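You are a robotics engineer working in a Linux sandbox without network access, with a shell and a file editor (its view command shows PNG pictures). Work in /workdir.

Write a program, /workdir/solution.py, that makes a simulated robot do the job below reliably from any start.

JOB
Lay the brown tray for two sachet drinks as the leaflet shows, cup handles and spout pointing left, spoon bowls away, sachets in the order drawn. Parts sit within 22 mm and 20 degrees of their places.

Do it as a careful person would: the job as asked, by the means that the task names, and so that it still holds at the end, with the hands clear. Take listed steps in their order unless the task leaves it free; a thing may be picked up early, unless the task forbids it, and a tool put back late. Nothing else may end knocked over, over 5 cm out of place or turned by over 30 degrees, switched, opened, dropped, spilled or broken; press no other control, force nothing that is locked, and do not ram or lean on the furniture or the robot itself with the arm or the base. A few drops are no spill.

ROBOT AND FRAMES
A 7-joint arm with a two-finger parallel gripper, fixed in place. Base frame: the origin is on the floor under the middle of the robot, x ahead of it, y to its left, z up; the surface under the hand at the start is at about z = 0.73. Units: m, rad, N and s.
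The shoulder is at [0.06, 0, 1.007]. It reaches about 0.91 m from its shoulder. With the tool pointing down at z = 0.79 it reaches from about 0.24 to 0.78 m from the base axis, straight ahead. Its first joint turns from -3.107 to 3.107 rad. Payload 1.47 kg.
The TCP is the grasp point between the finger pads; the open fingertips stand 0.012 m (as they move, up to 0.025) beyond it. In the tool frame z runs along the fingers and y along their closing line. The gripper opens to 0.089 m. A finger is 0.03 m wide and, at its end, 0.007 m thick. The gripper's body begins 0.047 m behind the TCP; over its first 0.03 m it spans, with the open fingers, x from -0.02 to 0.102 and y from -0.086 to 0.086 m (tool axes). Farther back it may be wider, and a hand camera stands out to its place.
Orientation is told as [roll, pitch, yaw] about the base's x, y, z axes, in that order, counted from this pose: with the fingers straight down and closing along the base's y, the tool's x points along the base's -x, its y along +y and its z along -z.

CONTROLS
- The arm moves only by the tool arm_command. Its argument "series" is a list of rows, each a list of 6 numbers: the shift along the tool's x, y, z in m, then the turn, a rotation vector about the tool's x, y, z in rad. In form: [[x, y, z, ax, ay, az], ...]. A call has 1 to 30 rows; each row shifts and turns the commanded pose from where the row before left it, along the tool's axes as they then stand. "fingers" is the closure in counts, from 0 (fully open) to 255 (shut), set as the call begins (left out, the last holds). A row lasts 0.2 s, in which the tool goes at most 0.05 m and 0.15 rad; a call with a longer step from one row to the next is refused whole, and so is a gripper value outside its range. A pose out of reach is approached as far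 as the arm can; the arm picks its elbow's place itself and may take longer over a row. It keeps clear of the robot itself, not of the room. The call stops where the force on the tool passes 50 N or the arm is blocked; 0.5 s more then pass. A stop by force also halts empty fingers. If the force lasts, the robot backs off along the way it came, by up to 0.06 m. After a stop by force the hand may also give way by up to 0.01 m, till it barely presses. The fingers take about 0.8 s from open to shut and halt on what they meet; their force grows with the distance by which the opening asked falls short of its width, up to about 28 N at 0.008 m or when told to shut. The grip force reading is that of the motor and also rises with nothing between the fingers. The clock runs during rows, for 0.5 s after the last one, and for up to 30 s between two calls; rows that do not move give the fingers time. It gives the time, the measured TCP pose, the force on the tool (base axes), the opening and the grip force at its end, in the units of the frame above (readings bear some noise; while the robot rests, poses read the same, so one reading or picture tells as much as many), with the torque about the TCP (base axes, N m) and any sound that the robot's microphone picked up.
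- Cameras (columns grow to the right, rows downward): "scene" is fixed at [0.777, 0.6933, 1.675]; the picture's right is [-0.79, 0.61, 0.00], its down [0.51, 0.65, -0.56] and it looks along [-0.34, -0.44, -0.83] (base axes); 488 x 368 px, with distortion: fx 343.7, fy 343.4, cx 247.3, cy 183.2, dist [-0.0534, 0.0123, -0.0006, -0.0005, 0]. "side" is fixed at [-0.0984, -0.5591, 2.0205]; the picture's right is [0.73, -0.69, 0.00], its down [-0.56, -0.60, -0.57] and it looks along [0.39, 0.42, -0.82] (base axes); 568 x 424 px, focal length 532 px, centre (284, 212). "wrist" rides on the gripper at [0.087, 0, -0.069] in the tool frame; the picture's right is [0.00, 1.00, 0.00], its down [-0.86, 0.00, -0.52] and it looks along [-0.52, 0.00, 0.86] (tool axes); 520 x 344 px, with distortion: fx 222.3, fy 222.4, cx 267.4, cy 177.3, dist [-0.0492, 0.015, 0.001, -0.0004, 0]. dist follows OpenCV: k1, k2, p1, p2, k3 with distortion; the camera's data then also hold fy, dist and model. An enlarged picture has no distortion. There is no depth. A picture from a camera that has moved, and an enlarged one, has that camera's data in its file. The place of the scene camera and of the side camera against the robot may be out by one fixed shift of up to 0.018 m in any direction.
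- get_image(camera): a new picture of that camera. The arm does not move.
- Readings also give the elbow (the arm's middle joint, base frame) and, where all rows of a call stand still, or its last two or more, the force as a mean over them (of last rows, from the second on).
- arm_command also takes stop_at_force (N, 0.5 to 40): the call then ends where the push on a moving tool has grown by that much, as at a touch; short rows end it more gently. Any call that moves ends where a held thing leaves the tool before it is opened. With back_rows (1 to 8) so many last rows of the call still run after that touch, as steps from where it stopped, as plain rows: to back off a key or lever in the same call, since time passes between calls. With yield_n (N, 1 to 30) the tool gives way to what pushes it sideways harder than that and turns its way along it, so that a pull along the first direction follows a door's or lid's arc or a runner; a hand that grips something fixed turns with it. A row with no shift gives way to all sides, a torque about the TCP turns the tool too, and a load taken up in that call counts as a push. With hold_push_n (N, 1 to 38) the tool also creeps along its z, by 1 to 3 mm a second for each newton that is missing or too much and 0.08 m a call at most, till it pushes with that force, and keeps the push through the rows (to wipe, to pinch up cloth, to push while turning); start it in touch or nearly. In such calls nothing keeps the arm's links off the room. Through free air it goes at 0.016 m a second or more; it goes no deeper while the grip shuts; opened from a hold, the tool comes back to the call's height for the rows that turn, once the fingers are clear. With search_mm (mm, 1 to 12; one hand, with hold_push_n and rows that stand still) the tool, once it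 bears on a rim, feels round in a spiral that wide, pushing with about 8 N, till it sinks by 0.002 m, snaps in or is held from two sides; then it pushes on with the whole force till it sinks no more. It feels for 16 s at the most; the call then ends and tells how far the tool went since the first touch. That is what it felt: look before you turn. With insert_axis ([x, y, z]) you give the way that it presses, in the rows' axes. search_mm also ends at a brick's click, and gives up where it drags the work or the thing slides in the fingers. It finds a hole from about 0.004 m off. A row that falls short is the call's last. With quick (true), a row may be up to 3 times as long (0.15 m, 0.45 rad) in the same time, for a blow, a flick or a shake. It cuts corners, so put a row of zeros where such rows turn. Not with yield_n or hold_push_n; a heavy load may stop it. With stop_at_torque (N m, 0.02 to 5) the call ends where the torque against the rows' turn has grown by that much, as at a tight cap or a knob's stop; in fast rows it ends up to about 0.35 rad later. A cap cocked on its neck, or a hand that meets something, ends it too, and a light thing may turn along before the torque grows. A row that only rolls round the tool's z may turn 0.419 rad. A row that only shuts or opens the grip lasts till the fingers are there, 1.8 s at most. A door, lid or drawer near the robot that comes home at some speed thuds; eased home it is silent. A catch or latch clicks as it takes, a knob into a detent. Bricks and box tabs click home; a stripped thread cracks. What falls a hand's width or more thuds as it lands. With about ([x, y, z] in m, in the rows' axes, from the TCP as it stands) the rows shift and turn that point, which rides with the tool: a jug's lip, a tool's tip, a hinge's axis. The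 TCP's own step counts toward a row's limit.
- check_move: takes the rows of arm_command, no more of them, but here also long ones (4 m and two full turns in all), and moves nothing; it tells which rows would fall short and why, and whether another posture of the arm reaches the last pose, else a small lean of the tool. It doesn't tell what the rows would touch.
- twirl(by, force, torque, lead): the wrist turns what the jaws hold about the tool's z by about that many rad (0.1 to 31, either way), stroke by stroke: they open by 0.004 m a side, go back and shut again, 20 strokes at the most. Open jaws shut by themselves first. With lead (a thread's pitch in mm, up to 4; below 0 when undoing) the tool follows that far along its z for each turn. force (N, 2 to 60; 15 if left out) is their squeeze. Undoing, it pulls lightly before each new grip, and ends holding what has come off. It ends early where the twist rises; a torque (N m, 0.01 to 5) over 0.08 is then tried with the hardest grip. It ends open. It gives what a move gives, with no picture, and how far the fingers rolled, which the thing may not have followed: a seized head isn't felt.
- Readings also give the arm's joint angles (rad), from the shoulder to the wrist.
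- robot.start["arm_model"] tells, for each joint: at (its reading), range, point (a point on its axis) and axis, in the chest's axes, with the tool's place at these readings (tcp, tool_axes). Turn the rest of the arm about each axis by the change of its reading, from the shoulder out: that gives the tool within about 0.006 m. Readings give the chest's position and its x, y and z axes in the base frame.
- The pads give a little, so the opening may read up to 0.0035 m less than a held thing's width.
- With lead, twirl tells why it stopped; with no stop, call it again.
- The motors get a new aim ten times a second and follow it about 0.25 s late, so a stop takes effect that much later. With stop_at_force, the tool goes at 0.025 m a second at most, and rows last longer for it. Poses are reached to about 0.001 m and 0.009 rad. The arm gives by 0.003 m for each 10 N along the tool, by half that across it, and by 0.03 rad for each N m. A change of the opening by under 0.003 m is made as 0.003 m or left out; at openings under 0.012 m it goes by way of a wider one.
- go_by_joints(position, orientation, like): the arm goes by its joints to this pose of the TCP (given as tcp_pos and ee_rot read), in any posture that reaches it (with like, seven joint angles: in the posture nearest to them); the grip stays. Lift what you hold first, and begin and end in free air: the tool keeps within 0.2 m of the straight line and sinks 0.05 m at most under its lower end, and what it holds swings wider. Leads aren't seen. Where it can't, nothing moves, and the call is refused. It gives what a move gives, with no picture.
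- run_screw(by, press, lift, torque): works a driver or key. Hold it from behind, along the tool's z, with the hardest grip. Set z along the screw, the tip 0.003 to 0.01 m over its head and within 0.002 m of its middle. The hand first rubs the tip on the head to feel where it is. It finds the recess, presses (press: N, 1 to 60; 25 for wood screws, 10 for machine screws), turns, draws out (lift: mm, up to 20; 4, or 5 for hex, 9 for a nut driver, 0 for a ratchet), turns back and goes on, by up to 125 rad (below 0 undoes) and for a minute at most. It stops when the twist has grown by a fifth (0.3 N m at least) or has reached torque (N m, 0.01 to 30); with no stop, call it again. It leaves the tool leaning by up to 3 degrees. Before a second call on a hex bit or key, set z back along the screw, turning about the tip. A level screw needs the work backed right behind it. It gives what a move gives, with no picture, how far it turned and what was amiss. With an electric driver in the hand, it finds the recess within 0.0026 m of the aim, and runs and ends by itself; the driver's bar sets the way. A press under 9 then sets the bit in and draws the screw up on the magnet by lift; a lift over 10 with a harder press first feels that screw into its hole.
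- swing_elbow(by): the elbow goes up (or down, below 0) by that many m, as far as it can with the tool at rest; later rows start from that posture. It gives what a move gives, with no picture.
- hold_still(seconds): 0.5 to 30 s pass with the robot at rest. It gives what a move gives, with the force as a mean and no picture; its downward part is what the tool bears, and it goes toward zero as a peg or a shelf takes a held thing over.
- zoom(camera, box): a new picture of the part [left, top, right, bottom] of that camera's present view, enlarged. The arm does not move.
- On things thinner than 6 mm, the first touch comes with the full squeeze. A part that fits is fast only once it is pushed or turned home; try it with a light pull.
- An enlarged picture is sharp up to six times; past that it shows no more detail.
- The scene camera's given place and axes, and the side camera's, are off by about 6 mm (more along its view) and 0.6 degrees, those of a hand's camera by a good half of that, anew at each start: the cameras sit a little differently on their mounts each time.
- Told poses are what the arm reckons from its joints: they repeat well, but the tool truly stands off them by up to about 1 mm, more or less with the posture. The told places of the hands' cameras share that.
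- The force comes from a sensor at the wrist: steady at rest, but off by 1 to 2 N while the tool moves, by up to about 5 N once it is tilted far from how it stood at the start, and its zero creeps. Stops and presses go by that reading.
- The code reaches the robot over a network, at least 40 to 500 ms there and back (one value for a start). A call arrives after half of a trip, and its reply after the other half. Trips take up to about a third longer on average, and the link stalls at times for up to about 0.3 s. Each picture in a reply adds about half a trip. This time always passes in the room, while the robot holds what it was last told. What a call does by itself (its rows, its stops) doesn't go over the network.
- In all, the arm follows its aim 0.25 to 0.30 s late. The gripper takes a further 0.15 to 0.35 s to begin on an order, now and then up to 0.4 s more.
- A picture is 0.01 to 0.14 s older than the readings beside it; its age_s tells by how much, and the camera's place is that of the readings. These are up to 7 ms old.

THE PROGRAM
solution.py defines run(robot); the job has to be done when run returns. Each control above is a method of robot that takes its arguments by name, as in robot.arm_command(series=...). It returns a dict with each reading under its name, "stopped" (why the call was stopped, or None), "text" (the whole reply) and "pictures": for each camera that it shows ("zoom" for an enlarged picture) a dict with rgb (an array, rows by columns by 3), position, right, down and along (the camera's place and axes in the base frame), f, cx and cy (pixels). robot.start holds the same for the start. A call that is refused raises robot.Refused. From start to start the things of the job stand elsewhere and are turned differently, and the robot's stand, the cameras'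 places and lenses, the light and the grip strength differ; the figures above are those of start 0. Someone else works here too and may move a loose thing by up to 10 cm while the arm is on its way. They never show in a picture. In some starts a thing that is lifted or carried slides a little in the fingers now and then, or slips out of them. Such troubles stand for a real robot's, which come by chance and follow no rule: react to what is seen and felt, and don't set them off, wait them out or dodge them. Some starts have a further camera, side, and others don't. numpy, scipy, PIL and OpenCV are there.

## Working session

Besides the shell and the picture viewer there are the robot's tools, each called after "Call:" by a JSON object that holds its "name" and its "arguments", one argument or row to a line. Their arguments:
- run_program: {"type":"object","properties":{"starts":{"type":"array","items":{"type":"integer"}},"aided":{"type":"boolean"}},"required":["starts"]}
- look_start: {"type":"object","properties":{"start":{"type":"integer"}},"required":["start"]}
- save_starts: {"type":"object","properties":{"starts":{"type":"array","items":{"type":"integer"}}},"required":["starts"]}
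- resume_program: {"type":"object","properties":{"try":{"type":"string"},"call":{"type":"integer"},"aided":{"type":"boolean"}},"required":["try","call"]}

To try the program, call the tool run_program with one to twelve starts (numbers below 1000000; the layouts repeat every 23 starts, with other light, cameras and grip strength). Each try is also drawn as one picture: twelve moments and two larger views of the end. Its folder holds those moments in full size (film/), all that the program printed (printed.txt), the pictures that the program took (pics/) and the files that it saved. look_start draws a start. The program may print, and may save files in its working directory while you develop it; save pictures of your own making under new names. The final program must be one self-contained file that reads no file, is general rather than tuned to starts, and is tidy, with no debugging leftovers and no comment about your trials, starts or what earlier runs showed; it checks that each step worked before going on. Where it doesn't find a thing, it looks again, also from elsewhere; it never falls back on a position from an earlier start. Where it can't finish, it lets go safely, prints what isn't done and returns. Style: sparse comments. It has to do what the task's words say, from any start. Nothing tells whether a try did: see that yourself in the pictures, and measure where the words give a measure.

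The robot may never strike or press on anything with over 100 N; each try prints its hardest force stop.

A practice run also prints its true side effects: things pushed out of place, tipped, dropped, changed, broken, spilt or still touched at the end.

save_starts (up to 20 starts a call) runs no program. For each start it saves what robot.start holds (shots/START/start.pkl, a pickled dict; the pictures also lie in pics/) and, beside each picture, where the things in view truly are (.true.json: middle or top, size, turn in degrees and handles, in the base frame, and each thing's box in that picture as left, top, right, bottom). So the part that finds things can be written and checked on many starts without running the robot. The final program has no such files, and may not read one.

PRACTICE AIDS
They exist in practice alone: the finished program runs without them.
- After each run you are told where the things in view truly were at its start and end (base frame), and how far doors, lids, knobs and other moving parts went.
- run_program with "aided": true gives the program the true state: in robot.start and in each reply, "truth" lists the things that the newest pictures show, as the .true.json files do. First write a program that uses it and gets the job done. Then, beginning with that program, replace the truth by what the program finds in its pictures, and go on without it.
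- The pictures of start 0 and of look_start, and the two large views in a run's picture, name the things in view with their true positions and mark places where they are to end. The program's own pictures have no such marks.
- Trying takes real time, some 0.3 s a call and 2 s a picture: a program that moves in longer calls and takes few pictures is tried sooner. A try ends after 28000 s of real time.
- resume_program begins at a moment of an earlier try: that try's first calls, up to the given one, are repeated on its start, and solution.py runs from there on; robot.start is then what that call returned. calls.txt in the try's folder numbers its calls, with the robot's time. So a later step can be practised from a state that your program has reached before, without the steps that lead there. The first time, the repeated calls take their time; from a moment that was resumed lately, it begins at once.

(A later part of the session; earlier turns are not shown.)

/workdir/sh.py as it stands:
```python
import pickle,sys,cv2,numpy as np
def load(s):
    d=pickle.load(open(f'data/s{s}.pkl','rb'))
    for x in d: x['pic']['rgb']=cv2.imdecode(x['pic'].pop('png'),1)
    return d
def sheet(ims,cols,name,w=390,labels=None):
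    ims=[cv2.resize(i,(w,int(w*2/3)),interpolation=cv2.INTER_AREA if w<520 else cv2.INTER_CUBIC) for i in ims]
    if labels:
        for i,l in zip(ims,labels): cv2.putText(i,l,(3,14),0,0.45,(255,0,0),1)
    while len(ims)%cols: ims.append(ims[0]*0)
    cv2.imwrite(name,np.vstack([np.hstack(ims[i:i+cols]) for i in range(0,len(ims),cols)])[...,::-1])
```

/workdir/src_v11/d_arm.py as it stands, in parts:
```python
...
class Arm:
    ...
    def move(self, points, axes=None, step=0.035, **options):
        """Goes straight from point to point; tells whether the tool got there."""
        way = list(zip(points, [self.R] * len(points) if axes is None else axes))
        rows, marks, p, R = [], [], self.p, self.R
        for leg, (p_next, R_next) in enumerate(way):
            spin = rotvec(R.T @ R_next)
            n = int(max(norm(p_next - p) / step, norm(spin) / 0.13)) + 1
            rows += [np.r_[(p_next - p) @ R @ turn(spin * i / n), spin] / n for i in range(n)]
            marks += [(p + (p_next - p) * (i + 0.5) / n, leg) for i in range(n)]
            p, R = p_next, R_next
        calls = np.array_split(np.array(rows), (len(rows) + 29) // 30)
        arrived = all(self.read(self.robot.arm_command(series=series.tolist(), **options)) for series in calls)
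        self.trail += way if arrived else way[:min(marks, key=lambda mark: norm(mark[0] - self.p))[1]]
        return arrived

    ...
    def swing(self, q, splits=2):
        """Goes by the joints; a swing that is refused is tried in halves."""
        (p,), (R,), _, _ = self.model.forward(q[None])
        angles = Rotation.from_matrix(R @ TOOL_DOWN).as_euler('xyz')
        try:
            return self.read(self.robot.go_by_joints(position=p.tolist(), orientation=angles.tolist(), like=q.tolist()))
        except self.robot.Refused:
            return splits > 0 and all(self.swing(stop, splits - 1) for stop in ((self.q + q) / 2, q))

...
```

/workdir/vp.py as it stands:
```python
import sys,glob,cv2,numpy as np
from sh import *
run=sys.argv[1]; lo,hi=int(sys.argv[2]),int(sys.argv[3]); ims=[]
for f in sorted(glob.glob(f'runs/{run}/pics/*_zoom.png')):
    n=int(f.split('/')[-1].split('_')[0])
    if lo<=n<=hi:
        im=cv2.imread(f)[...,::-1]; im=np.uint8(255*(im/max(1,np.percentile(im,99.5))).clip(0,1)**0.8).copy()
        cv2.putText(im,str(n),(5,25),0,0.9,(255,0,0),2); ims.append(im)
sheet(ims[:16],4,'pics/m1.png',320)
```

Call:
{"name": "run_program", "arguments": {
  "starts": [859,860,861,862,863,864,865,866,867,868,869,870]
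}}

```text
start 859: the program ran to its end; ended at 914 s after 540 calls; force stops 0; side effects: none; picture: runs/079_start859/film.png
truly, at the start (base frame, m): serving tray middle [0.47, -0.01, 0.74], turned -90.0 degrees; saucer middle [0.315, 0.378, 0.739], turned -114.0 degrees; cup middle [0.521, 0.298, 0.76], turned -27.0 degrees; spoon middle [0.584, 0.434, 0.809], turned -149.0 degrees; saucer middle [0.35, -0.35, 0.739], turned -84.0 degrees; cup middle [0.529, -0.314, 0.76], turned 25.0 degrees; spoon middle [0.583, 0.455, 0.809], turned 148.0 degrees; sachet rack middle [0.533, -0.475, 0.746], turned -6.0 degrees; orange sachet middle [0.696, -0.325, 0.775], turned -90.0 degrees; lemon sachet middle [0.632, -0.325, 0.775], turned -90.0 degrees; berry sachet middle [0.664, -0.325, 0.775], turned -90.0 degrees; hot water pot middle [0.723, 0.38, 0.776], turned -80.0 degrees; pot lid middle [0.365, 0.547, 0.743], turned -134.0 degrees; sugar bowl middle [0.747, -0.455, 0.757], turned -35.0 degrees; sugar lid middle [0.438, -0.559, 0.743], turned 19.0 degrees; spoon pot middle [0.597, 0.446, 0.78], turned -84.0 degrees
truly, at the end (base frame, m): serving tray middle [0.47, -0.01, 0.74], turned -90.0 degrees; saucer middle [0.408, 0.127, 0.744], turned 141.0 degrees; cup middle [0.411, 0.142, 0.77], turned 88.0 degrees; spoon middle [0.427, -0.185, 0.742], turned 0.0 degrees; saucer middle [0.411, -0.08, 0.744], turned -10.0 degrees; cup middle [0.414, -0.071, 0.77], turned 87.0 degrees; spoon middle [0.428, 0.02, 0.742], turned 6.0 degrees; sachet rack middle [0.551, 0.135, 0.751], turned -1.0 degrees; orange sachet middle [0.551, 0.168, 0.78], turned -2.0 degrees; lemon sachet middle [0.551, 0.133, 0.78], turned -1.0 degrees;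 berry sachet middle [0.55, 0.101, 0.78], turned -1.0 degrees; hot water pot middle [0.559, -0.057, 0.781], turned -90.0 degrees; pot lid middle [0.56, -0.054, 0.834], turned 166.0 degrees; sugar bowl middle [0.565, -0.18, 0.762], turned -49.0 degrees; sugar lid middle [0.565, -0.18, 0.797], turned 64.0 degrees; spoon pot middle [0.597, 0.447, 0.78], turned -82.0 degrees
truly, parts that move: light switch rocker turns from -7 (shut) to 7 (open) degrees: 7 at the start, 7 to 7 on the way, 7 at the end
rack: the fingers met something
The tray is laid.

start 860: the program ran to its end; ended at 965 s after 552 calls; force stops 0; side effects: none; picture: runs/079_start860/film.png
truly, at the start (base frame, m): serving tray middle [0.42, 0.04, 0.74], turned -90.0 degrees; saucer middle [0.302, 0.377, 0.739], turned -104.0 degrees; cup middle [0.494, 0.356, 0.76], turned -3.0 degrees; spoon middle [0.493, 0.505, 0.809], turned -154.0 degrees; saucer middle [0.301, -0.301, 0.739], turned -98.0 degrees; cup middle [0.479, -0.264, 0.76], turned 25.0 degrees; spoon middle [0.493, 0.525, 0.809], turned 144.0 degrees; sachet rack middle [0.496, -0.431, 0.746], turned -93.0 degrees; orange sachet middle [0.646, -0.275, 0.775], turned -90.0 degrees; lemon sachet middle [0.582, -0.275, 0.775], turned -90.0 degrees; berry sachet middle [0.614, -0.275, 0.775], turned -90.0 degrees; hot water pot middle [0.649, 0.325, 0.776], turned -115.0 degrees; pot lid middle [0.295, 0.564, 0.743], turned 169.0 degrees; sugar bowl middle [0.607, -0.411, 0.757], turned -150.0 degrees; sugar lid middle [0.319, -0.467, 0.743], turned 119.0 degrees; spoon pot middle [0.507, 0.515, 0.78], turned -88.0 degrees
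truly, at the end (base frame, m): serving tray middle [0.42, 0.04, 0.74], turned -90.0 degrees; saucer middle [0.357, 0.178, 0.744], turned 122.0 degrees; cup middle [0.359, 0.194, 0.77], turned 92.0 degrees; spoon middle [0.378, -0.134, 0.742], turned 0.0 degrees; saucer middle [0.36, -0.031, 0.744], turned -53.0 degrees; cup middle [0.362, -0.022, 0.77], turned 91.0 degrees; spoon middle [0.376, 0.075, 0.742], turned -2.0 degrees; sachet rack middle [0.497, 0.183, 0.751], turned 0.0 degrees; orange sachet middle [0.497, 0.213, 0.78], turned 0.0 degrees; lemon sachet middle [0.498, 0.184, 0.78], turned 0.0 degrees; berry sachet middle [0.497, 0.152, 0.78], turned 2.0 degrees; hot water pot middle [0.509, -0.008, 0.781], turned -89.0 degrees; pot lid middle [0.509, -0.004, 0.834], turned 109.0 degrees; sugar bowl middle [0.517, -0.131, 0.762], turned -139.0 degrees; sugar lid middle [0.517, -0.13, 0.797], turned 164.0 degrees; spoon pot middle [0.506, 0.518, 0.78], turned -85.0 degrees
truly, parts that move: light switch rocker turns from -7 (shut) to 7 (open) degrees: 7 at the start, 7 to 7 on the way, 7 at the end
left saucer: the fingers met something
pot: it has been moved
The tray is laid.

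start 861: the program ran to its end; ended at 841 s after 527 calls; force stops 0; side effects: none; picture: runs/079_start861/film.png
truly, at the start (base frame, m): serving tray middle [0.42, -0.01, 0.74], turned -90.0 degrees; saucer middle [0.355, 0.307, 0.739], turned -92.0 degrees; cup middle [0.518, 0.31, 0.76], turned 5.0 degrees; spoon middle [0.462, 0.46, 0.809], turned -150.0 degrees; saucer middle [0.294, -0.358, 0.739], turned -89.0 degrees; cup middle [0.479, -0.314, 0.76], turned 25.0 degrees; spoon middle [0.461, 0.48, 0.809], turned 147.0 degrees; sachet rack middle [0.444, -0.475, 0.746], turned 8.0 degrees; orange sachet middle [0.646, -0.325, 0.775], turned -90.0 degrees; lemon sachet middle [0.582, -0.325, 0.775], turned -90.0 degrees; berry sachet middle [0.614, -0.325, 0.775], turned -90.0 degrees; hot water pot middle [0.699, 0.327, 0.776], turned 34.0 degrees; pot lid middle [0.281, 0.503, 0.743], turned 77.0 degrees; sugar bowl middle [0.558, -0.522, 0.757], turned -164.0 degrees; sugar lid middle [0.617, -0.431, 0.743], turned -78.0 degrees; leaflet middle [0.71, 0.003, 0.863], turned -98.0 degrees
truly, at the end (base frame, m): serving tray middle [0.42, -0.01, 0.74], turned -90.0 degrees; saucer middle [0.359, 0.125, 0.744], turned 148.0 degrees; cup middle [0.362, 0.139, 0.77], turned 90.0 degrees; spoon middle [0.375, -0.185, 0.742], turned 0.0 degrees; saucer middle [0.36, -0.082, 0.744], turned 2.0 degrees; cup middle [0.362, -0.072, 0.77], turned 91.0 degrees; spoon middle [0.374, 0.025, 0.742], turned 0.0 degrees; sachet rack middle [0.498, 0.135, 0.751], turned 180.0 degrees; orange sachet middle [0.499, 0.165, 0.78], turned 0.0 degrees; lemon sachet middle [0.498, 0.135, 0.78], turned -1.0 degrees; berry sachet middle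 [0.499, 0.102, 0.78], turned 1.0 degrees; hot water pot middle [0.508, -0.061, 0.781], turned -90.0 degrees; pot lid middle [0.507, -0.056, 0.834], turned 17.0 degrees; sugar bowl middle [0.515, -0.182, 0.762], turned -149.0 degrees; sugar lid middle [0.516, -0.182, 0.797], turned -63.0 degrees; leaflet middle [0.71, 0.003, 0.863], turned -98.0 degrees
truly, parts that move: light switch rocker turns from -7 (shut) to 7 (open) degrees: 7 at the start, 7 to 7 on the way, 7 at the end
The tray is laid.

start 862: the program ran to its end; ended at 1122 s after 688 calls; force stops 0; side effects: none; picture: runs/079_start862/film.png
truly, at the start (base frame, m): serving tray middle [0.47, -0.06, 0.74], turned -90.0 degrees; saucer middle [0.338, 0.295, 0.739], turned -86.0 degrees; cup middle [0.571, 0.282, 0.76], turned -2.0 degrees; spoon middle [0.529, 0.402, 0.809], turned -177.0 degrees; saucer middle [0.339, -0.412, 0.739], turned -5.0 degrees; cup middle [0.488, -0.374, 0.76], turned 96.0 degrees; spoon middle [0.538, 0.421, 0.809], turned 120.0 degrees; sachet rack middle [0.491, -0.547, 0.746], turned 117.0 degrees; orange sachet middle [0.696, -0.375, 0.775], turned -90.0 degrees; lemon sachet middle [0.632, -0.375, 0.775], turned -90.0 degrees; berry sachet middle [0.664, -0.375, 0.775], turned -90.0 degrees; hot water pot middle [0.704, 0.315, 0.776], turned -75.0 degrees; pot lid middle [0.385, 0.494, 0.743], turned -88.0 degrees; sugar bowl middle [0.677, -0.51, 0.757], turned 6.0 degrees; sugar lid middle [0.326, -0.561, 0.743], turned 56.0 degrees
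truly, at the end (base frame, m): serving tray middle [0.47, -0.06, 0.74], turned -90.0 degrees; saucer middle [0.407, 0.078, 0.744], turned 154.0 degrees; cup middle [0.412, 0.092, 0.77], turned 90.0 degrees; spoon middle [0.425, -0.235, 0.742], turned -1.0 degrees; saucer middle [0.415, -0.134, 0.744], turned 113.0 degrees; cup middle [0.413, -0.124, 0.77], turned 89.0 degrees; spoon middle [0.425, -0.024, 0.742], turned 1.0 degrees; sachet rack middle [0.544, 0.084, 0.751], turned -179.0 degrees; orange sachet middle [0.542, 0.118, 0.78], turned 1.0 degrees; lemon sachet middle [0.545, 0.082, 0.78], turned 1.0 degrees; berry sachet middle [0.544, 0.051, 0.78], turned 2.0 degrees; hot water pot middle [0.558, -0.106, 0.781], turned -90.0 degrees; pot lid middle [0.557, -0.102, 0.834], turned -162.0 degrees; sugar bowl middle [0.565, -0.229, 0.762], turned 36.0 degrees; sugar lid middle [0.564, -0.229, 0.797], turned 86.0 degrees; spoon pot middle [0.546, 0.406, 0.78], turned -111.0 degrees
truly, parts that move: light switch rocker turns from -7 (shut) to 7 (open) degrees: 7 at the start, 7 to 7 on the way, 7 at the end
right saucer: it has been moved
right saucer: it slipped in the fingers
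right saucer: the fingers met something
right saucer: the grip missed
pot lid: it slipped in the fingers
The tray is laid.

start 863: the program ran to its end; ended at 939 s after 539 calls; force stops 0; side effects: none; picture: runs/079_start863/film.png
truly, at the start (base frame, m): serving tray middle [0.47, -0.01, 0.74], turned -90.0 degrees; saucer middle [0.356, 0.341, 0.739], turned -83.0 degrees; cup middle [0.526, 0.299, 0.76], turned -14.0 degrees; spoon middle [0.505, 0.415, 0.809], turned -156.0 degrees; saucer middle [0.35, -0.339, 0.739], turned -82.0 degrees; cup middle [0.529, -0.314, 0.76], turned 25.0 degrees; spoon middle [0.507, 0.436, 0.809], turned 142.0 degrees; sachet rack middle [0.373, -0.501, 0.746], turned -44.0 degrees; orange sachet middle [0.696, -0.325, 0.775], turned -90.0 degrees; lemon sachet middle [0.632, -0.325, 0.775], turned -90.0 degrees; berry sachet middle [0.664, -0.325, 0.775], turned -90.0 degrees; hot water pot middle [0.795, 0.33, 0.776], turned -28.0 degrees; pot lid middle [0.378, 0.596, 0.743], turned -37.0 degrees; sugar bowl middle [0.613, -0.483, 0.757], turned 165.0 degrees; sugar lid middle [0.511, -0.527, 0.743], turned 3.0 degrees
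truly, at the end (base frame, m): serving tray middle [0.47, -0.01, 0.74], turned -90.0 degrees; saucer middle [0.406, 0.131, 0.744], turned 154.0 degrees; cup middle [0.409, 0.146, 0.77], turned 88.0 degrees; spoon middle [0.429, -0.183, 0.742], turned 0.0 degrees; saucer middle [0.41, -0.078, 0.744], turned 8.0 degrees; cup middle [0.411, -0.068, 0.77], turned 90.0 degrees; spoon middle [0.424, 0.024, 0.742], turned 0.0 degrees; sachet rack middle [0.546, 0.136, 0.751], turned 0.0 degrees; orange sachet middle [0.546, 0.168, 0.78], turned -1.0 degrees; lemon sachet middle [0.547, 0.138, 0.78], turned 0.0 degrees; berry sachet middle [0.547, 0.103, 0.78], turned 1.0 degrees; hot water pot middle [0.558, -0.056, 0.781], turned -89.0 degrees; pot lid middle [0.557, -0.051, 0.834], turned -98.0 degrees; sugar bowl middle [0.566, -0.179, 0.762], turned 161.0 degrees; sugar lid middle [0.566, -0.178, 0.797], turned 34.0 degrees; spoon pot middle [0.516, 0.432, 0.78], turned -82.0 degrees
truly, parts that move: light switch rocker turns from -7 (shut) to 7 (open) degrees: 7 at the start, 7 to 7 on the way, 7 at the end
sugar bowl: it has been moved
The tray is laid.

start 864: the program ran to its end; ended at 841 s after 523 calls; force stops 0; side effects: none; picture: runs/079_start864/film.png
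truly, at the start (base frame, m): serving tray middle [0.47, 0.04, 0.74], turned -90.0 degrees; saucer middle [0.362, 0.377, 0.739], turned -84.0 degrees; cup middle [0.544, 0.387, 0.76], turned 6.0 degrees; spoon middle [0.533, 0.507, 0.809], turned -171.0 degrees; saucer middle [0.357, -0.298, 0.739], turned -96.0 degrees; cup middle [0.529, -0.264, 0.76], turned 25.0 degrees; spoon middle [0.54, 0.526, 0.809], turned 127.0 degrees; sachet rack middle [0.562, -0.483, 0.746], turned -37.0 degrees; orange sachet middle [0.696, -0.275, 0.775], turned -90.0 degrees; lemon sachet middle [0.632, -0.275, 0.775], turned -90.0 degrees; berry sachet middle [0.664, -0.275, 0.775], turned -90.0 degrees; hot water pot middle [0.695, 0.386, 0.776], turned -102.0 degrees; pot lid middle [0.377, 0.529, 0.744], turned -36.0 degrees; sugar bowl middle [0.673, -0.432, 0.757], turned 63.0 degrees; sugar lid middle [0.333, -0.467, 0.743], turned 73.0 degrees
truly, at the end (base frame, m): serving tray middle [0.47, 0.04, 0.74], turned -90.0 degrees; saucer middle [0.411, 0.174, 0.744], turned 170.0 degrees; cup middle [0.413, 0.188, 0.77], turned 90.0 degrees; spoon middle [0.428, -0.137, 0.742], turned 0.0 degrees; saucer middle [0.411, -0.033, 0.744], turned -51.0 degrees; cup middle [0.413, -0.025, 0.77], turned 88.0 degrees; spoon middle [0.429, 0.063, 0.742], turned 13.0 degrees; sachet rack middle [0.548, 0.183, 0.751], turned -1.0 degrees; orange sachet middle [0.549, 0.213, 0.78], turned -1.0 degrees; lemon sachet middle [0.549, 0.181, 0.78], turned -1.0 degrees; berry sachet middle [0.548, 0.15, 0.78], turned 0.0 degrees; hot water pot middle [0.562, -0.009, 0.781], turned -86.0 degrees; pot lid middle [0.563, -0.005, 0.834], turned -97.0 degrees; sugar bowl middle [0.567,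 -0.133, 0.762], turned 78.0 degrees; sugar lid middle [0.566, -0.134, 0.797], turned 114.0 degrees; leaflet middle [0.787, 0.028, 0.863], turned -88.0 degrees
truly, parts that move: light switch rocker turns from -7 (shut) to 7 (open) degrees: 7 at the start, 7 to 7 on the way, 7 at the end
The tray is laid.

start 865: the program ran to its end; ended at 948 s after 527 calls; force stops 0; side effects: none; picture: runs/079_start865/film.png
truly, at the start (base frame, m): serving tray middle [0.494, -0.023, 0.74], turned -90.0 degrees; saucer middle [0.344, 0.32, 0.739], turned -91.0 degrees; cup middle [0.529, 0.295, 0.76], turned -25.0 degrees; spoon middle [0.548, 0.416, 0.809], turned -168.0 degrees; saucer middle [0.353, -0.362, 0.739], turned -83.0 degrees; cup middle [0.528, -0.364, 0.76], turned 101.0 degrees; spoon middle [0.554, 0.435, 0.809], turned 129.0 degrees; sachet rack middle [0.762, -0.39, 0.746], turned 14.0 degrees; orange sachet middle [0.696, -0.325, 0.775], turned -90.0 degrees; lemon sachet middle [0.632, -0.325, 0.775], turned -90.0 degrees; berry sachet middle [0.664, -0.325, 0.775], turned -90.0 degrees; hot water pot middle [0.721, 0.331, 0.776], turned -43.0 degrees; pot lid middle [0.327, 0.584, 0.743], turned -109.0 degrees; sugar bowl middle [0.631, -0.504, 0.757], turned 62.0 degrees; sugar lid middle [0.42, -0.543, 0.743], turned -12.0 degrees
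truly, at the end (base frame, m): serving tray middle [0.494, -0.023, 0.74], turned -90.0 degrees; saucer middle [0.433, 0.115, 0.744], turned 148.0 degrees; cup middle [0.436, 0.13, 0.77], turned 89.0 degrees; spoon middle [0.452, -0.199, 0.742], turned -1.0 degrees; saucer middle [0.432, -0.095, 0.744], turned 8.0 degrees; cup middle [0.431, -0.087, 0.77], turned 88.0 degrees; spoon middle [0.449, 0.011, 0.742], turned 0.0 degrees; sachet rack middle [0.574, 0.119, 0.751], turned 179.0 degrees; orange sachet middle [0.574, 0.15, 0.78], turned -2.0 degrees; lemon sachet middle [0.574, 0.118, 0.78], turned -1.0 degrees; berry sachet middle [0.574, 0.088, 0.78], turned 0.0 degrees; hot water pot middle [0.582, -0.073, 0.781], turned -90.0 degrees; pot lid middle [0.582, -0.069, 0.834], turned -169.0 degrees; sugar bowl middle [0.587, -0.193, 0.762], turned 73.0 degrees; sugar lid middle [0.586, -0.193, 0.797], turned 33.0 degrees; spoon pot middle [0.565, 0.424, 0.78], turned -100.0 degrees
truly, parts that move: light switch rocker turns from -7 (shut) to 7 (open) degrees: 7 at the start, 7 to 7 on the way, 7 at the end
The tray is laid.

start 866: the program ran to its end; ended at 866 s after 544 calls; force stops 0; side effects: none; picture: runs/079_start866/film.png
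truly, at the start (base frame, m): serving tray middle [0.47, -0.01, 0.74], turned -90.0 degrees; saucer middle [0.362, 0.393, 0.739], turned -87.0 degrees; cup middle [0.549, 0.294, 0.76], turned -20.0 degrees; spoon middle [0.587, 0.415, 0.809], turned -157.0 degrees; saucer middle [0.35, -0.384, 0.739], turned -99.0 degrees; cup middle [0.529, -0.314, 0.76], turned 25.0 degrees; spoon middle [0.589, 0.435, 0.809], turned 140.0 degrees; sachet rack middle [0.815, -0.404, 0.746], turned -29.0 degrees; orange sachet middle [0.696, -0.325, 0.775], turned -90.0 degrees; lemon sachet middle [0.632, -0.325, 0.775], turned -90.0 degrees; berry sachet middle [0.664, -0.325, 0.775], turned -90.0 degrees; hot water pot middle [0.761, 0.311, 0.776], turned 59.0 degrees; pot lid middle [0.458, 0.584, 0.743], turned 24.0 degrees; sugar bowl middle [0.55, -0.502, 0.757], turned 0.0 degrees; sugar lid middle [0.423, -0.542, 0.743], turned 42.0 degrees; spoon pot middle [0.602, 0.424, 0.78], turned -92.0 degrees
truly, at the end (base frame, m): serving tray middle [0.47, -0.01, 0.74], turned -90.0 degrees; saucer middle [0.409, 0.127, 0.744], turned 168.0 degrees; cup middle [0.415, 0.141, 0.77], turned 88.0 degrees; spoon middle [0.431, -0.185, 0.742], turned 0.0 degrees; saucer middle [0.413, -0.081, 0.744], turned -9.0 degrees; cup middle [0.414, -0.071, 0.77], turned 89.0 degrees; spoon middle [0.429, 0.025, 0.742], turned 0.0 degrees; sachet rack middle [0.554, 0.135, 0.751], turned 180.0 degrees; orange sachet middle [0.554, 0.167, 0.78], turned -1.0 degrees; lemon sachet middle [0.554, 0.133, 0.78], turned 0.0 degrees; berry sachet middle [0.554, 0.102, 0.78], turned 1.0 degrees; hot water pot middle [0.561, -0.057, 0.781], turned -91.0 degrees; pot lid middle [0.561, -0.053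, 0.834], turned -35.0 degrees; sugar bowl middle [0.567, -0.179, 0.762], turned -4.0 degrees; sugar lid middle [0.568, -0.179, 0.797], turned 87.0 degrees; spoon pot middle [0.602, 0.424, 0.78], turned -92.0 degrees
truly, parts that move: light switch rocker turns from -7 (shut) to 7 (open) degrees: 7 at the start, 7 to 7 on the way, 7 at the end
sugar bowl: it has been moved
The tray is laid.

start 867: the program ran to its end; ended at 1004 s after 542 calls; force stops 0; side effects: none; picture: runs/079_start867/film.png
truly, at the start (base frame, m): serving tray middle [0.42, -0.06, 0.74], turned -90.0 degrees; saucer middle [0.342, 0.273, 0.739], turned -90.0 degrees; cup middle [0.563, 0.241, 0.76], turned 4.0 degrees; spoon middle [0.516, 0.374, 0.809], turned -177.0 degrees; saucer middle [0.306, -0.39, 0.739], turned -95.0 degrees; cup middle [0.479, -0.364, 0.76], turned 25.0 degrees; spoon middle [0.525, 0.393, 0.809], turned 120.0 degrees; sachet rack middle [0.516, -0.511, 0.746], turned 11.0 degrees; orange sachet middle [0.646, -0.375, 0.775], turned -90.0 degrees; lemon sachet middle [0.582, -0.375, 0.775], turned -90.0 degrees; berry sachet middle [0.614, -0.375, 0.775], turned -90.0 degrees; hot water pot middle [0.737, 0.263, 0.776], turned 137.0 degrees; pot lid middle [0.303, 0.479, 0.743], turned 90.0 degrees; sugar bowl middle [0.661, -0.534, 0.757], turned -109.0 degrees; sugar lid middle [0.382, -0.553, 0.743], turned 54.0 degrees; spoon pot middle [0.534, 0.378, 0.78], turned -111.0 degrees
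truly, at the end (base frame, m): serving tray middle [0.42, -0.06, 0.74], turned -90.0 degrees; saucer middle [0.362, 0.078, 0.744], turned 164.0 degrees; cup middle [0.367, 0.091, 0.77], turned 89.0 degrees; spoon middle [0.379, -0.235, 0.742], turned 0.0 degrees; saucer middle [0.363, -0.131, 0.744], turned -5.0 degrees; cup middle [0.365, -0.123, 0.77], turned 89.0 degrees; spoon middle [0.377, -0.024, 0.742], turned -1.0 degrees; sachet rack middle [0.503, 0.084, 0.751], turned -1.0 degrees; orange sachet middle [0.505, 0.116, 0.78], turned -1.0 degrees; lemon sachet middle [0.504, 0.084, 0.78], turned -1.0 degrees; berry sachet middle [0.503, 0.051, 0.78], turned 0.0 degrees; hot water pot middle [0.51, -0.108, 0.781], turned -90.0 degrees; pot lid middle [0.511, -0.103, 0.834], turned 15.0 degrees; sugar bowl middle [0.515, -0.228, 0.762], turned -109.0 degrees; sugar lid middle [0.516, -0.228, 0.797], turned 84.0 degrees; spoon pot middle [0.532, 0.378, 0.78], turned -113.0 degrees
truly, parts that move: light switch rocker turns from -7 (shut) to 7 (open) degrees: 7 at the start, 7 to 7 on the way, 7 at the end
pot: it has been moved
The tray is laid.

start 868: the program ran to its end; ended at 882 s after 524 calls; force stops 0; side effects: none; picture: runs/079_start868/film.png
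truly, at the start (base frame, m): serving tray middle [0.47, 0.09, 0.74], turned -90.0 degrees; saucer middle [0.349, 0.414, 0.739], turned -91.0 degrees; cup middle [0.555, 0.391, 0.76], turned -8.0 degrees; spoon middle [0.529, 0.535, 0.809], turned -127.0 degrees; saucer middle [0.322, -0.269, 0.739], turned 52.0 degrees; cup middle [0.508, -0.237, 0.76], turned 13.0 degrees; spoon middle [0.52, 0.554, 0.809], turned 170.0 degrees; sachet rack middle [0.596, -0.367, 0.746], turned -115.0 degrees; orange sachet middle [0.696, -0.225, 0.775], turned -90.0 degrees; lemon sachet middle [0.632, -0.225, 0.775], turned -90.0 degrees; berry sachet middle [0.664, -0.225, 0.775], turned -90.0 degrees; hot water pot middle [0.735, 0.421, 0.776], turned -79.0 degrees; pot lid middle [0.317, 0.591, 0.743], turned 83.0 degrees; sugar bowl middle [0.722, -0.37, 0.757], turned 130.0 degrees; sugar lid middle [0.394, -0.443, 0.743], turned -173.0 degrees; spoon pot middle [0.537, 0.551, 0.78], turned -61.0 degrees
truly, at the end (base frame, m): serving tray middle [0.469, 0.09, 0.74], turned -90.0 degrees; saucer middle [0.403, 0.234, 0.744], turned 122.0 degrees; cup middle [0.405, 0.249, 0.77], turned 90.0 degrees; spoon middle [0.428, -0.08, 0.742], turned -2.0 degrees; saucer middle [0.402, 0.02, 0.744], turned 100.0 degrees; cup middle [0.405, 0.03, 0.77], turned 92.0 degrees; spoon middle [0.423, 0.13, 0.742], turned 0.0 degrees; sachet rack middle [0.546, 0.239, 0.751], turned 2.0 degrees; orange sachet middle [0.546, 0.27, 0.78], turned 1.0 degrees; lemon sachet middle [0.546, 0.237, 0.78], turned 2.0 degrees; berry sachet middle [0.547, 0.208, 0.78], turned 2.0 degrees; hot water pot middle [0.556, 0.045, 0.781], turned -90.0 degrees; pot lid middle [0.556, 0.05, 0.834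], turned 22.0 degrees; sugar bowl middle [0.563, -0.078, 0.762], turned 145.0 degrees; sugar lid middle [0.564, -0.077, 0.797], turned -128.0 degrees; leaflet middle [0.795, 0.075, 0.863], turned -89.0 degrees
truly, parts that move: light switch rocker turns from -7 (shut) to 7 (open) degrees: 7 at the start, 7 to 7 on the way, 7 at the end
The tray is laid.

start 869: the program ran to its end; ended at 1007 s after 564 calls; force stops 0; side effects: none; picture: runs/079_start869/film.png
truly, at the start (base frame, m): serving tray middle [0.47, 0.09, 0.74], turned -90.0 degrees; saucer middle [0.379, 0.413, 0.739], turned -91.0 degrees; cup middle [0.557, 0.395, 0.76], turned -22.0 degrees; spoon middle [0.536, 0.55, 0.809], turned -150.0 degrees; saucer middle [0.349, -0.247, 0.739], turned -83.0 degrees; cup middle [0.529, -0.214, 0.76], turned 25.0 degrees; spoon middle [0.536, 0.571, 0.809], turned 147.0 degrees; sachet rack middle [0.519, -0.35, 0.746], turned -12.0 degrees; orange sachet middle [0.696, -0.225, 0.775], turned -90.0 degrees; lemon sachet middle [0.632, -0.225, 0.775], turned -90.0 degrees; berry sachet middle [0.664, -0.225, 0.775], turned -90.0 degrees; hot water pot middle [0.738, 0.464, 0.776], turned -160.0 degrees; pot lid middle [0.345, 0.57, 0.744], turned -93.0 degrees; sugar bowl middle [0.658, -0.346, 0.757], turned -78.0 degrees; sugar lid middle [0.375, -0.389, 0.743], turned -157.0 degrees; leaflet middle [0.736, 0.09, 0.863], turned -88.0 degrees
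truly, at the end (base frame, m): serving tray middle [0.47, 0.09, 0.74], turned -90.0 degrees; saucer middle [0.408, 0.228, 0.744], turned 104.0 degrees; cup middle [0.41, 0.244, 0.77], turned 90.0 degrees; spoon middle [0.426, -0.083, 0.742], turned -1.0 degrees; saucer middle [0.409, 0.021, 0.744], turned -52.0 degrees; cup middle [0.41, 0.03, 0.77], turned 90.0 degrees; spoon middle [0.426, 0.122, 0.742], turned 4.0 degrees; sachet rack middle [0.547, 0.235, 0.751], turned 0.0 degrees; orange sachet middle [0.547, 0.266, 0.78], turned 0.0 degrees; lemon sachet middle [0.547, 0.233, 0.78], turned 0.0 degrees; berry sachet middle [0.547, 0.204, 0.78], turned 2.0 degrees; hot water pot middle [0.556, 0.048, 0.781], turned -93.0 degrees; pot lid middle [0.557, 0.051, 0.834], turned -153.0 degrees; sugar bowl middle [0.563, -0.079, 0.762], turned -48.0 degrees; sugar lid middle [0.563, -0.079, 0.797], turned -126.0 degrees; leaflet middle [0.736, 0.09, 0.863], turned -88.0 degrees
right saucer: it slipped in the fingers
rack: it slipped in the fingers
The tray is laid.

start 870: the program ran to its end; ended at 1067 s after 526 calls; force stops 0; side effects: none; picture: runs/079_start870/film.png
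truly, at the start (base frame, m): serving tray middle [0.42, -0.16, 0.74], turned -90.0 degrees; saucer middle [0.304, 0.325, 0.739], turned 179.0 degrees; cup middle [0.479, 0.145, 0.76], turned -25.0 degrees; spoon middle [0.467, 0.265, 0.809], turned -157.0 degrees; saucer middle [0.277, -0.511, 0.739], turned -22.0 degrees; cup middle [0.479, -0.464, 0.76], turned 25.0 degrees; spoon middle [0.469, 0.285, 0.809], turned 140.0 degrees; sachet rack middle [0.465, -0.603, 0.746], turned -86.0 degrees; orange sachet middle [0.646, -0.475, 0.775], turned -90.0 degrees; lemon sachet middle [0.582, -0.475, 0.775], turned -90.0 degrees; berry sachet middle [0.614, -0.475, 0.775], turned -90.0 degrees; hot water pot middle [0.672, 0.234, 0.776], turned 138.0 degrees; pot lid middle [0.556, 0.402, 0.743], turned -83.0 degrees; sugar bowl middle [0.639, -0.557, 0.757], turned -88.0 degrees; sugar lid middle [0.295, -0.666, 0.743], turned -86.0 degrees; leaflet middle [0.747, -0.134, 0.863], turned -98.0 degrees
truly, at the end (base frame, m): serving tray middle [0.42, -0.16, 0.74], turned -90.0 degrees; saucer middle [0.36, -0.018, 0.744], turned 134.0 degrees; cup middle [0.363, -0.003, 0.77], turned 88.0 degrees; spoon middle [0.38, -0.333, 0.742], turned 0.0 degrees; saucer middle [0.361, -0.227, 0.744], turned 99.0 degrees; cup middle [0.362, -0.218, 0.77], turned 91.0 degrees; spoon middle [0.377, -0.123, 0.742], turned 1.0 degrees; sachet rack middle [0.507, -0.014, 0.751], turned -1.0 degrees; orange sachet middle [0.508, 0.02, 0.78], turned 179.0 degrees; lemon sachet middle [0.507, -0.016, 0.78], turned -1.0 degrees; berry sachet middle [0.506, -0.045, 0.78], turned -1.0 degrees; hot water pot middle [0.51, -0.206, 0.781], turned -90.0 degrees; pot lid middle [0.51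, -0.202, 0.834], turned -158.0 degrees; sugar bowl middle [0.517, -0.329, 0.762], turned -73.0 degrees; sugar lid middle [0.517, -0.329, 0.797], turned -40.0 degrees; leaflet middle [0.747, -0.134, 0.863], turned -98.0 degrees
truly, parts that move: light switch rocker turns from -7 (shut) to 7 (open) degrees: 7 at the start, 7 to 7 on the way, 7 at the end
The tray is laid.
```

```bash
cd /workdir && cat callof.py; ls runs/079_start864/pics | grep zoom.png | tr '\n' ' ' | cut -c1-1800; echo; awk '{print $1,$2,$4}' runs/079_start864/calls.txt | sed -n '120,235p' | tr '\n' ';' | sed 's/arm_command/a/g; s/go_by_joints/j/g'
```

```text
import sys,glob
run=sys.argv[1]; pics=sorted(int(f.split('/')[-1].split('_')[0]) for f in glob.glob(f'runs/{run}/pics/*_zoom.png'))
calls=[l.split() for l in open(f'runs/{run}/calls.txt') if 'zoom' in l]
print(len(pics),len(calls))
for p,c in zip(pics,calls):
    if int(sys.argv[2])<=p<=int(sys.argv[3]): print(p,c[0],c[1],end=' | ')
002_zoom.png 004_zoom.png 007_zoom.png 009_zoom.png 012_zoom.png 015_zoom.png 017_zoom.png 019_zoom.png 022_zoom.png 024_zoom.png 027_zoom.png 029_zoom.png 032_zoom.png 034_zoom.png 037_zoom.png 039_zoom.png 042_zoom.png 044_zoom.png 047_zoom.png 049_zoom.png 052_zoom.png 054_zoom.png 057_zoom.png 059_zoom.png 062_zoom.png 064_zoom.png 067_zoom.png 069_zoom.png 072_zoom.png 074_zoom.png 077_zoom.png 079_zoom.png 082_zoom.png 084_zoom.png 086_zoom.png 089_zoom.png 091_zoom.png 093_zoom.png 096_zoom.png 098_zoom.png 101_zoom.png 103_zoom.png 105_zoom.png 107_zoom.png 110_zoom.png 112_zoom.png 114_zoom.png 117_zoom.png 119_zoom.png 121_zoom.png 123_zoom.png 125_zoom.png 128_zoom.png 130_zoom.png 132_zoom.png 134_zoom.png 137_zoom.png 139_zoom.png 141_zoom.png 143_zoom.png 145_zoom.png 164_zoom.png 166_zoom.png 168_zoom.png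 170_zoom.png 172_zoom.png 175_zoom.png 177_zoom.png 179_zoom.png 197_zoom.png 199_zoom.png 201_zoom.png 203_zoom.png 205_zoom.png 208_zoom.png 213_zoom.png 228_zoom.png 230_zoom.png 232_zoom.png 234_zoom.png 236_zoom.png 238_zoom.png 244_zoom.png 258_zoom.png 260_zoom.png 262_zoom.png 265_zoom.png 267_zoom.png 269_zoom.png 273_zoom.png 285_zoom.png 287_zoom.png 289_zoom.png 291_zoom.png 294_zoom.png 296_zoom.png 300_zoom.png 311_zoom.png 313_zoom.png 315_zoom.png 317_zoom.png 319_zoom.png 321_zoom.png 326_zoom.png 337_zoom.png 340_zoom.png 342_zoom.png 344_zoom.png 346_zoom.png 348_zoom.png 352_zoom.png 363_zoom.png 365_zoom.png 367_zoom.png 369_zoom.png 371_zoom.png 373_zoom.png 377_zoom.png 388_zoom.png 390_zoom.png 392_zoom.png 394_zoom.png 396_zoom.png 398_zoom.png 403_zoom.png 413_zoom.png 415_zoom.png 417_zoom.png 419_zoom.png 422_zoom.png 424_zoom.png 428_zoom.png 438_zoom.png 440_zoom.png 443_zoom.png 445_zoom.png 447_zoom.png 449_zoom.png 463_zo

120 178.6 zoom;121 180.2 j;122 180.4 zoom;123 182.9 a;124 185.1 j;125 189.0 a;126 190.6 a;127 193.0 a;128 197.6 a;129 202.2 a;130 207.2 a;131 212.2 a;132 215.2 a;133 216.6 a;134 217.6 a;135 219.6 a;136 221.4 j;137 221.5 zoom;138 223.1 j;139 223.2 zoom;140 225.6 j;141 225.6 zoom;142 227.3 j;143 227.3 zoom;144 230.5 j;145 230.6 zoom;146 232.8 j;147 232.9 zoom;148 235.2 j;149 235.3 zoom;150 237.6 j;151 237.6 zoom;152 241.1 a;153 243.8 j;154 247.7 a;155 249.8 a;156 252.4 a;157 257.0 a;158 261.6 a;159 266.4 a;160 271.0 a;161 275.6 a;162 277.2 a;163 278.1 a;164 280.1 a;165 281.7 j;166 281.8 zoom;167 283.6 j;168 283.6 zoom;169 285.8 j;170 285.9 zoom;171 287.5 j;172 287.6 zoom;173 289.8 j;174 289.8 zoom;175 291.4 j;176 291.4 zoom;177 293.7 a;178 295.6 j;179 299.9 a;180 303.9 a;181 303.9 zoom;182 305.4 a;183 307.4 a;184 309.1 a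;185 310.8 a;186 312.4 a;187 314.0 a;188 315.4 a;189 320.2 a;190 322.6 a;191 324.1 a;192 326.1 a;193 328.2 j;194 328.3 zoom;195 330.0 j;196 330.1 zoom;197 331.8 j;198 331.9 zoom;199 333.5 j;200 333.6 zoom;201 335.7 j;202 335.8 zoom;203 337.5 j;204 337.6 zoom;205 339.2 a;206 341.8 j;207 346.0 a;208 350.0 a;209 350.1 zoom;210 351.6 a;211 353.6 a;212 355.2 a;213 356.9 a;214 358.4 a;215 360.2 a;216 361.6 a;217 366.4 a;218 368.4 a;219 369.8 a;220 371.8 a;221 374.1 j;222 374.2 zoom;223 375.7 j;224 375.8 zoom;225 377.9 j;226 377.9 zoom;227 379.6 j;228 379.6 zoom;229 382.8 j;230 382.9 zoom;231 384.3 j;232 384.4 zoom;233 386.8 a;234 388.3 j;235 393.7 a;
```

```bash
cd /workdir && python3 vp.py 079_start864 195 262
```

```text
(no output)
```

View /workdir/pics/m1.png

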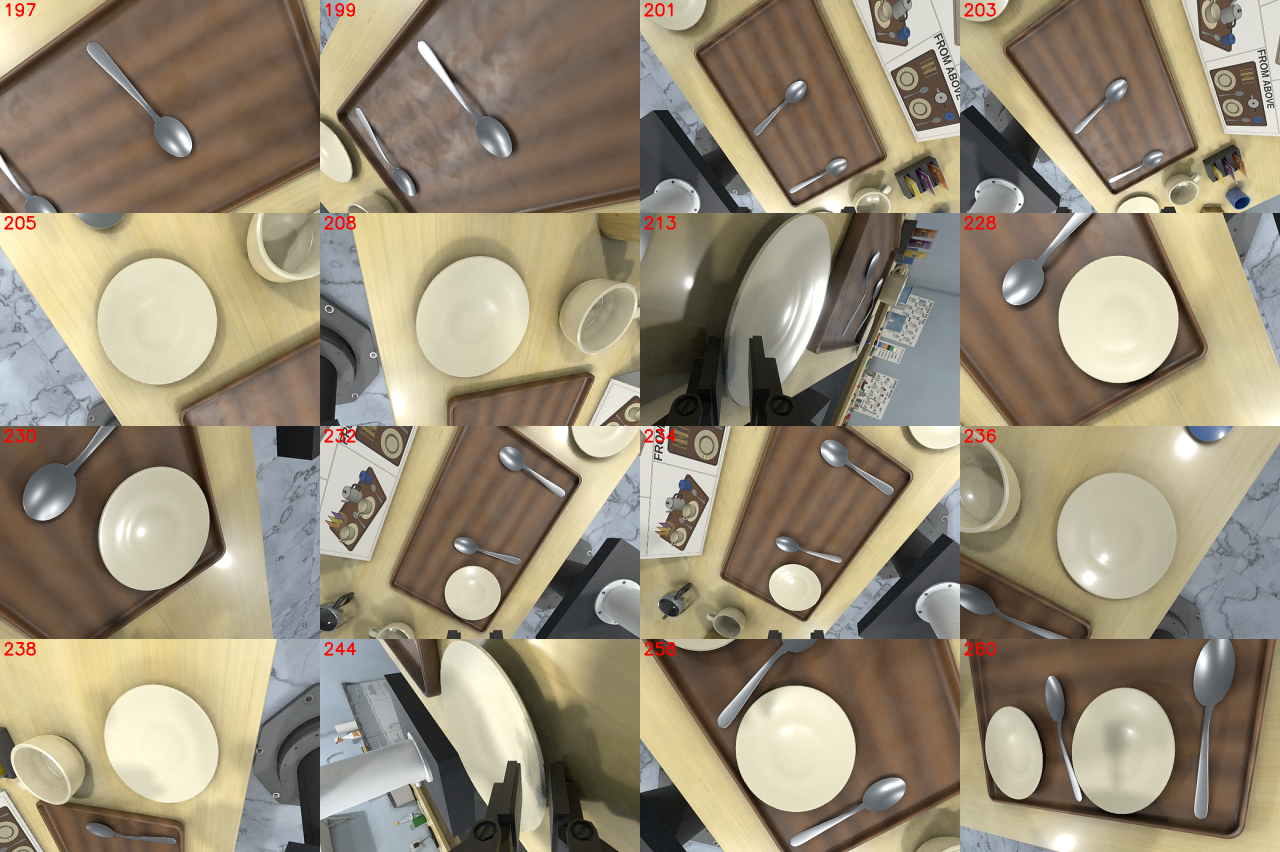

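```bash
cd /workdir && cp solution.py cand_v12.py && rm -rf src_v12 && cp -r src src_v12 && md5sum solution.py runs/079_start870/solution.py
```

```text
e664a7247d8d7813cc445947cb5fa627  solution.py
e664a7247d8d7813cc445947cb5fa627  runs/079_start870/solution.py
```

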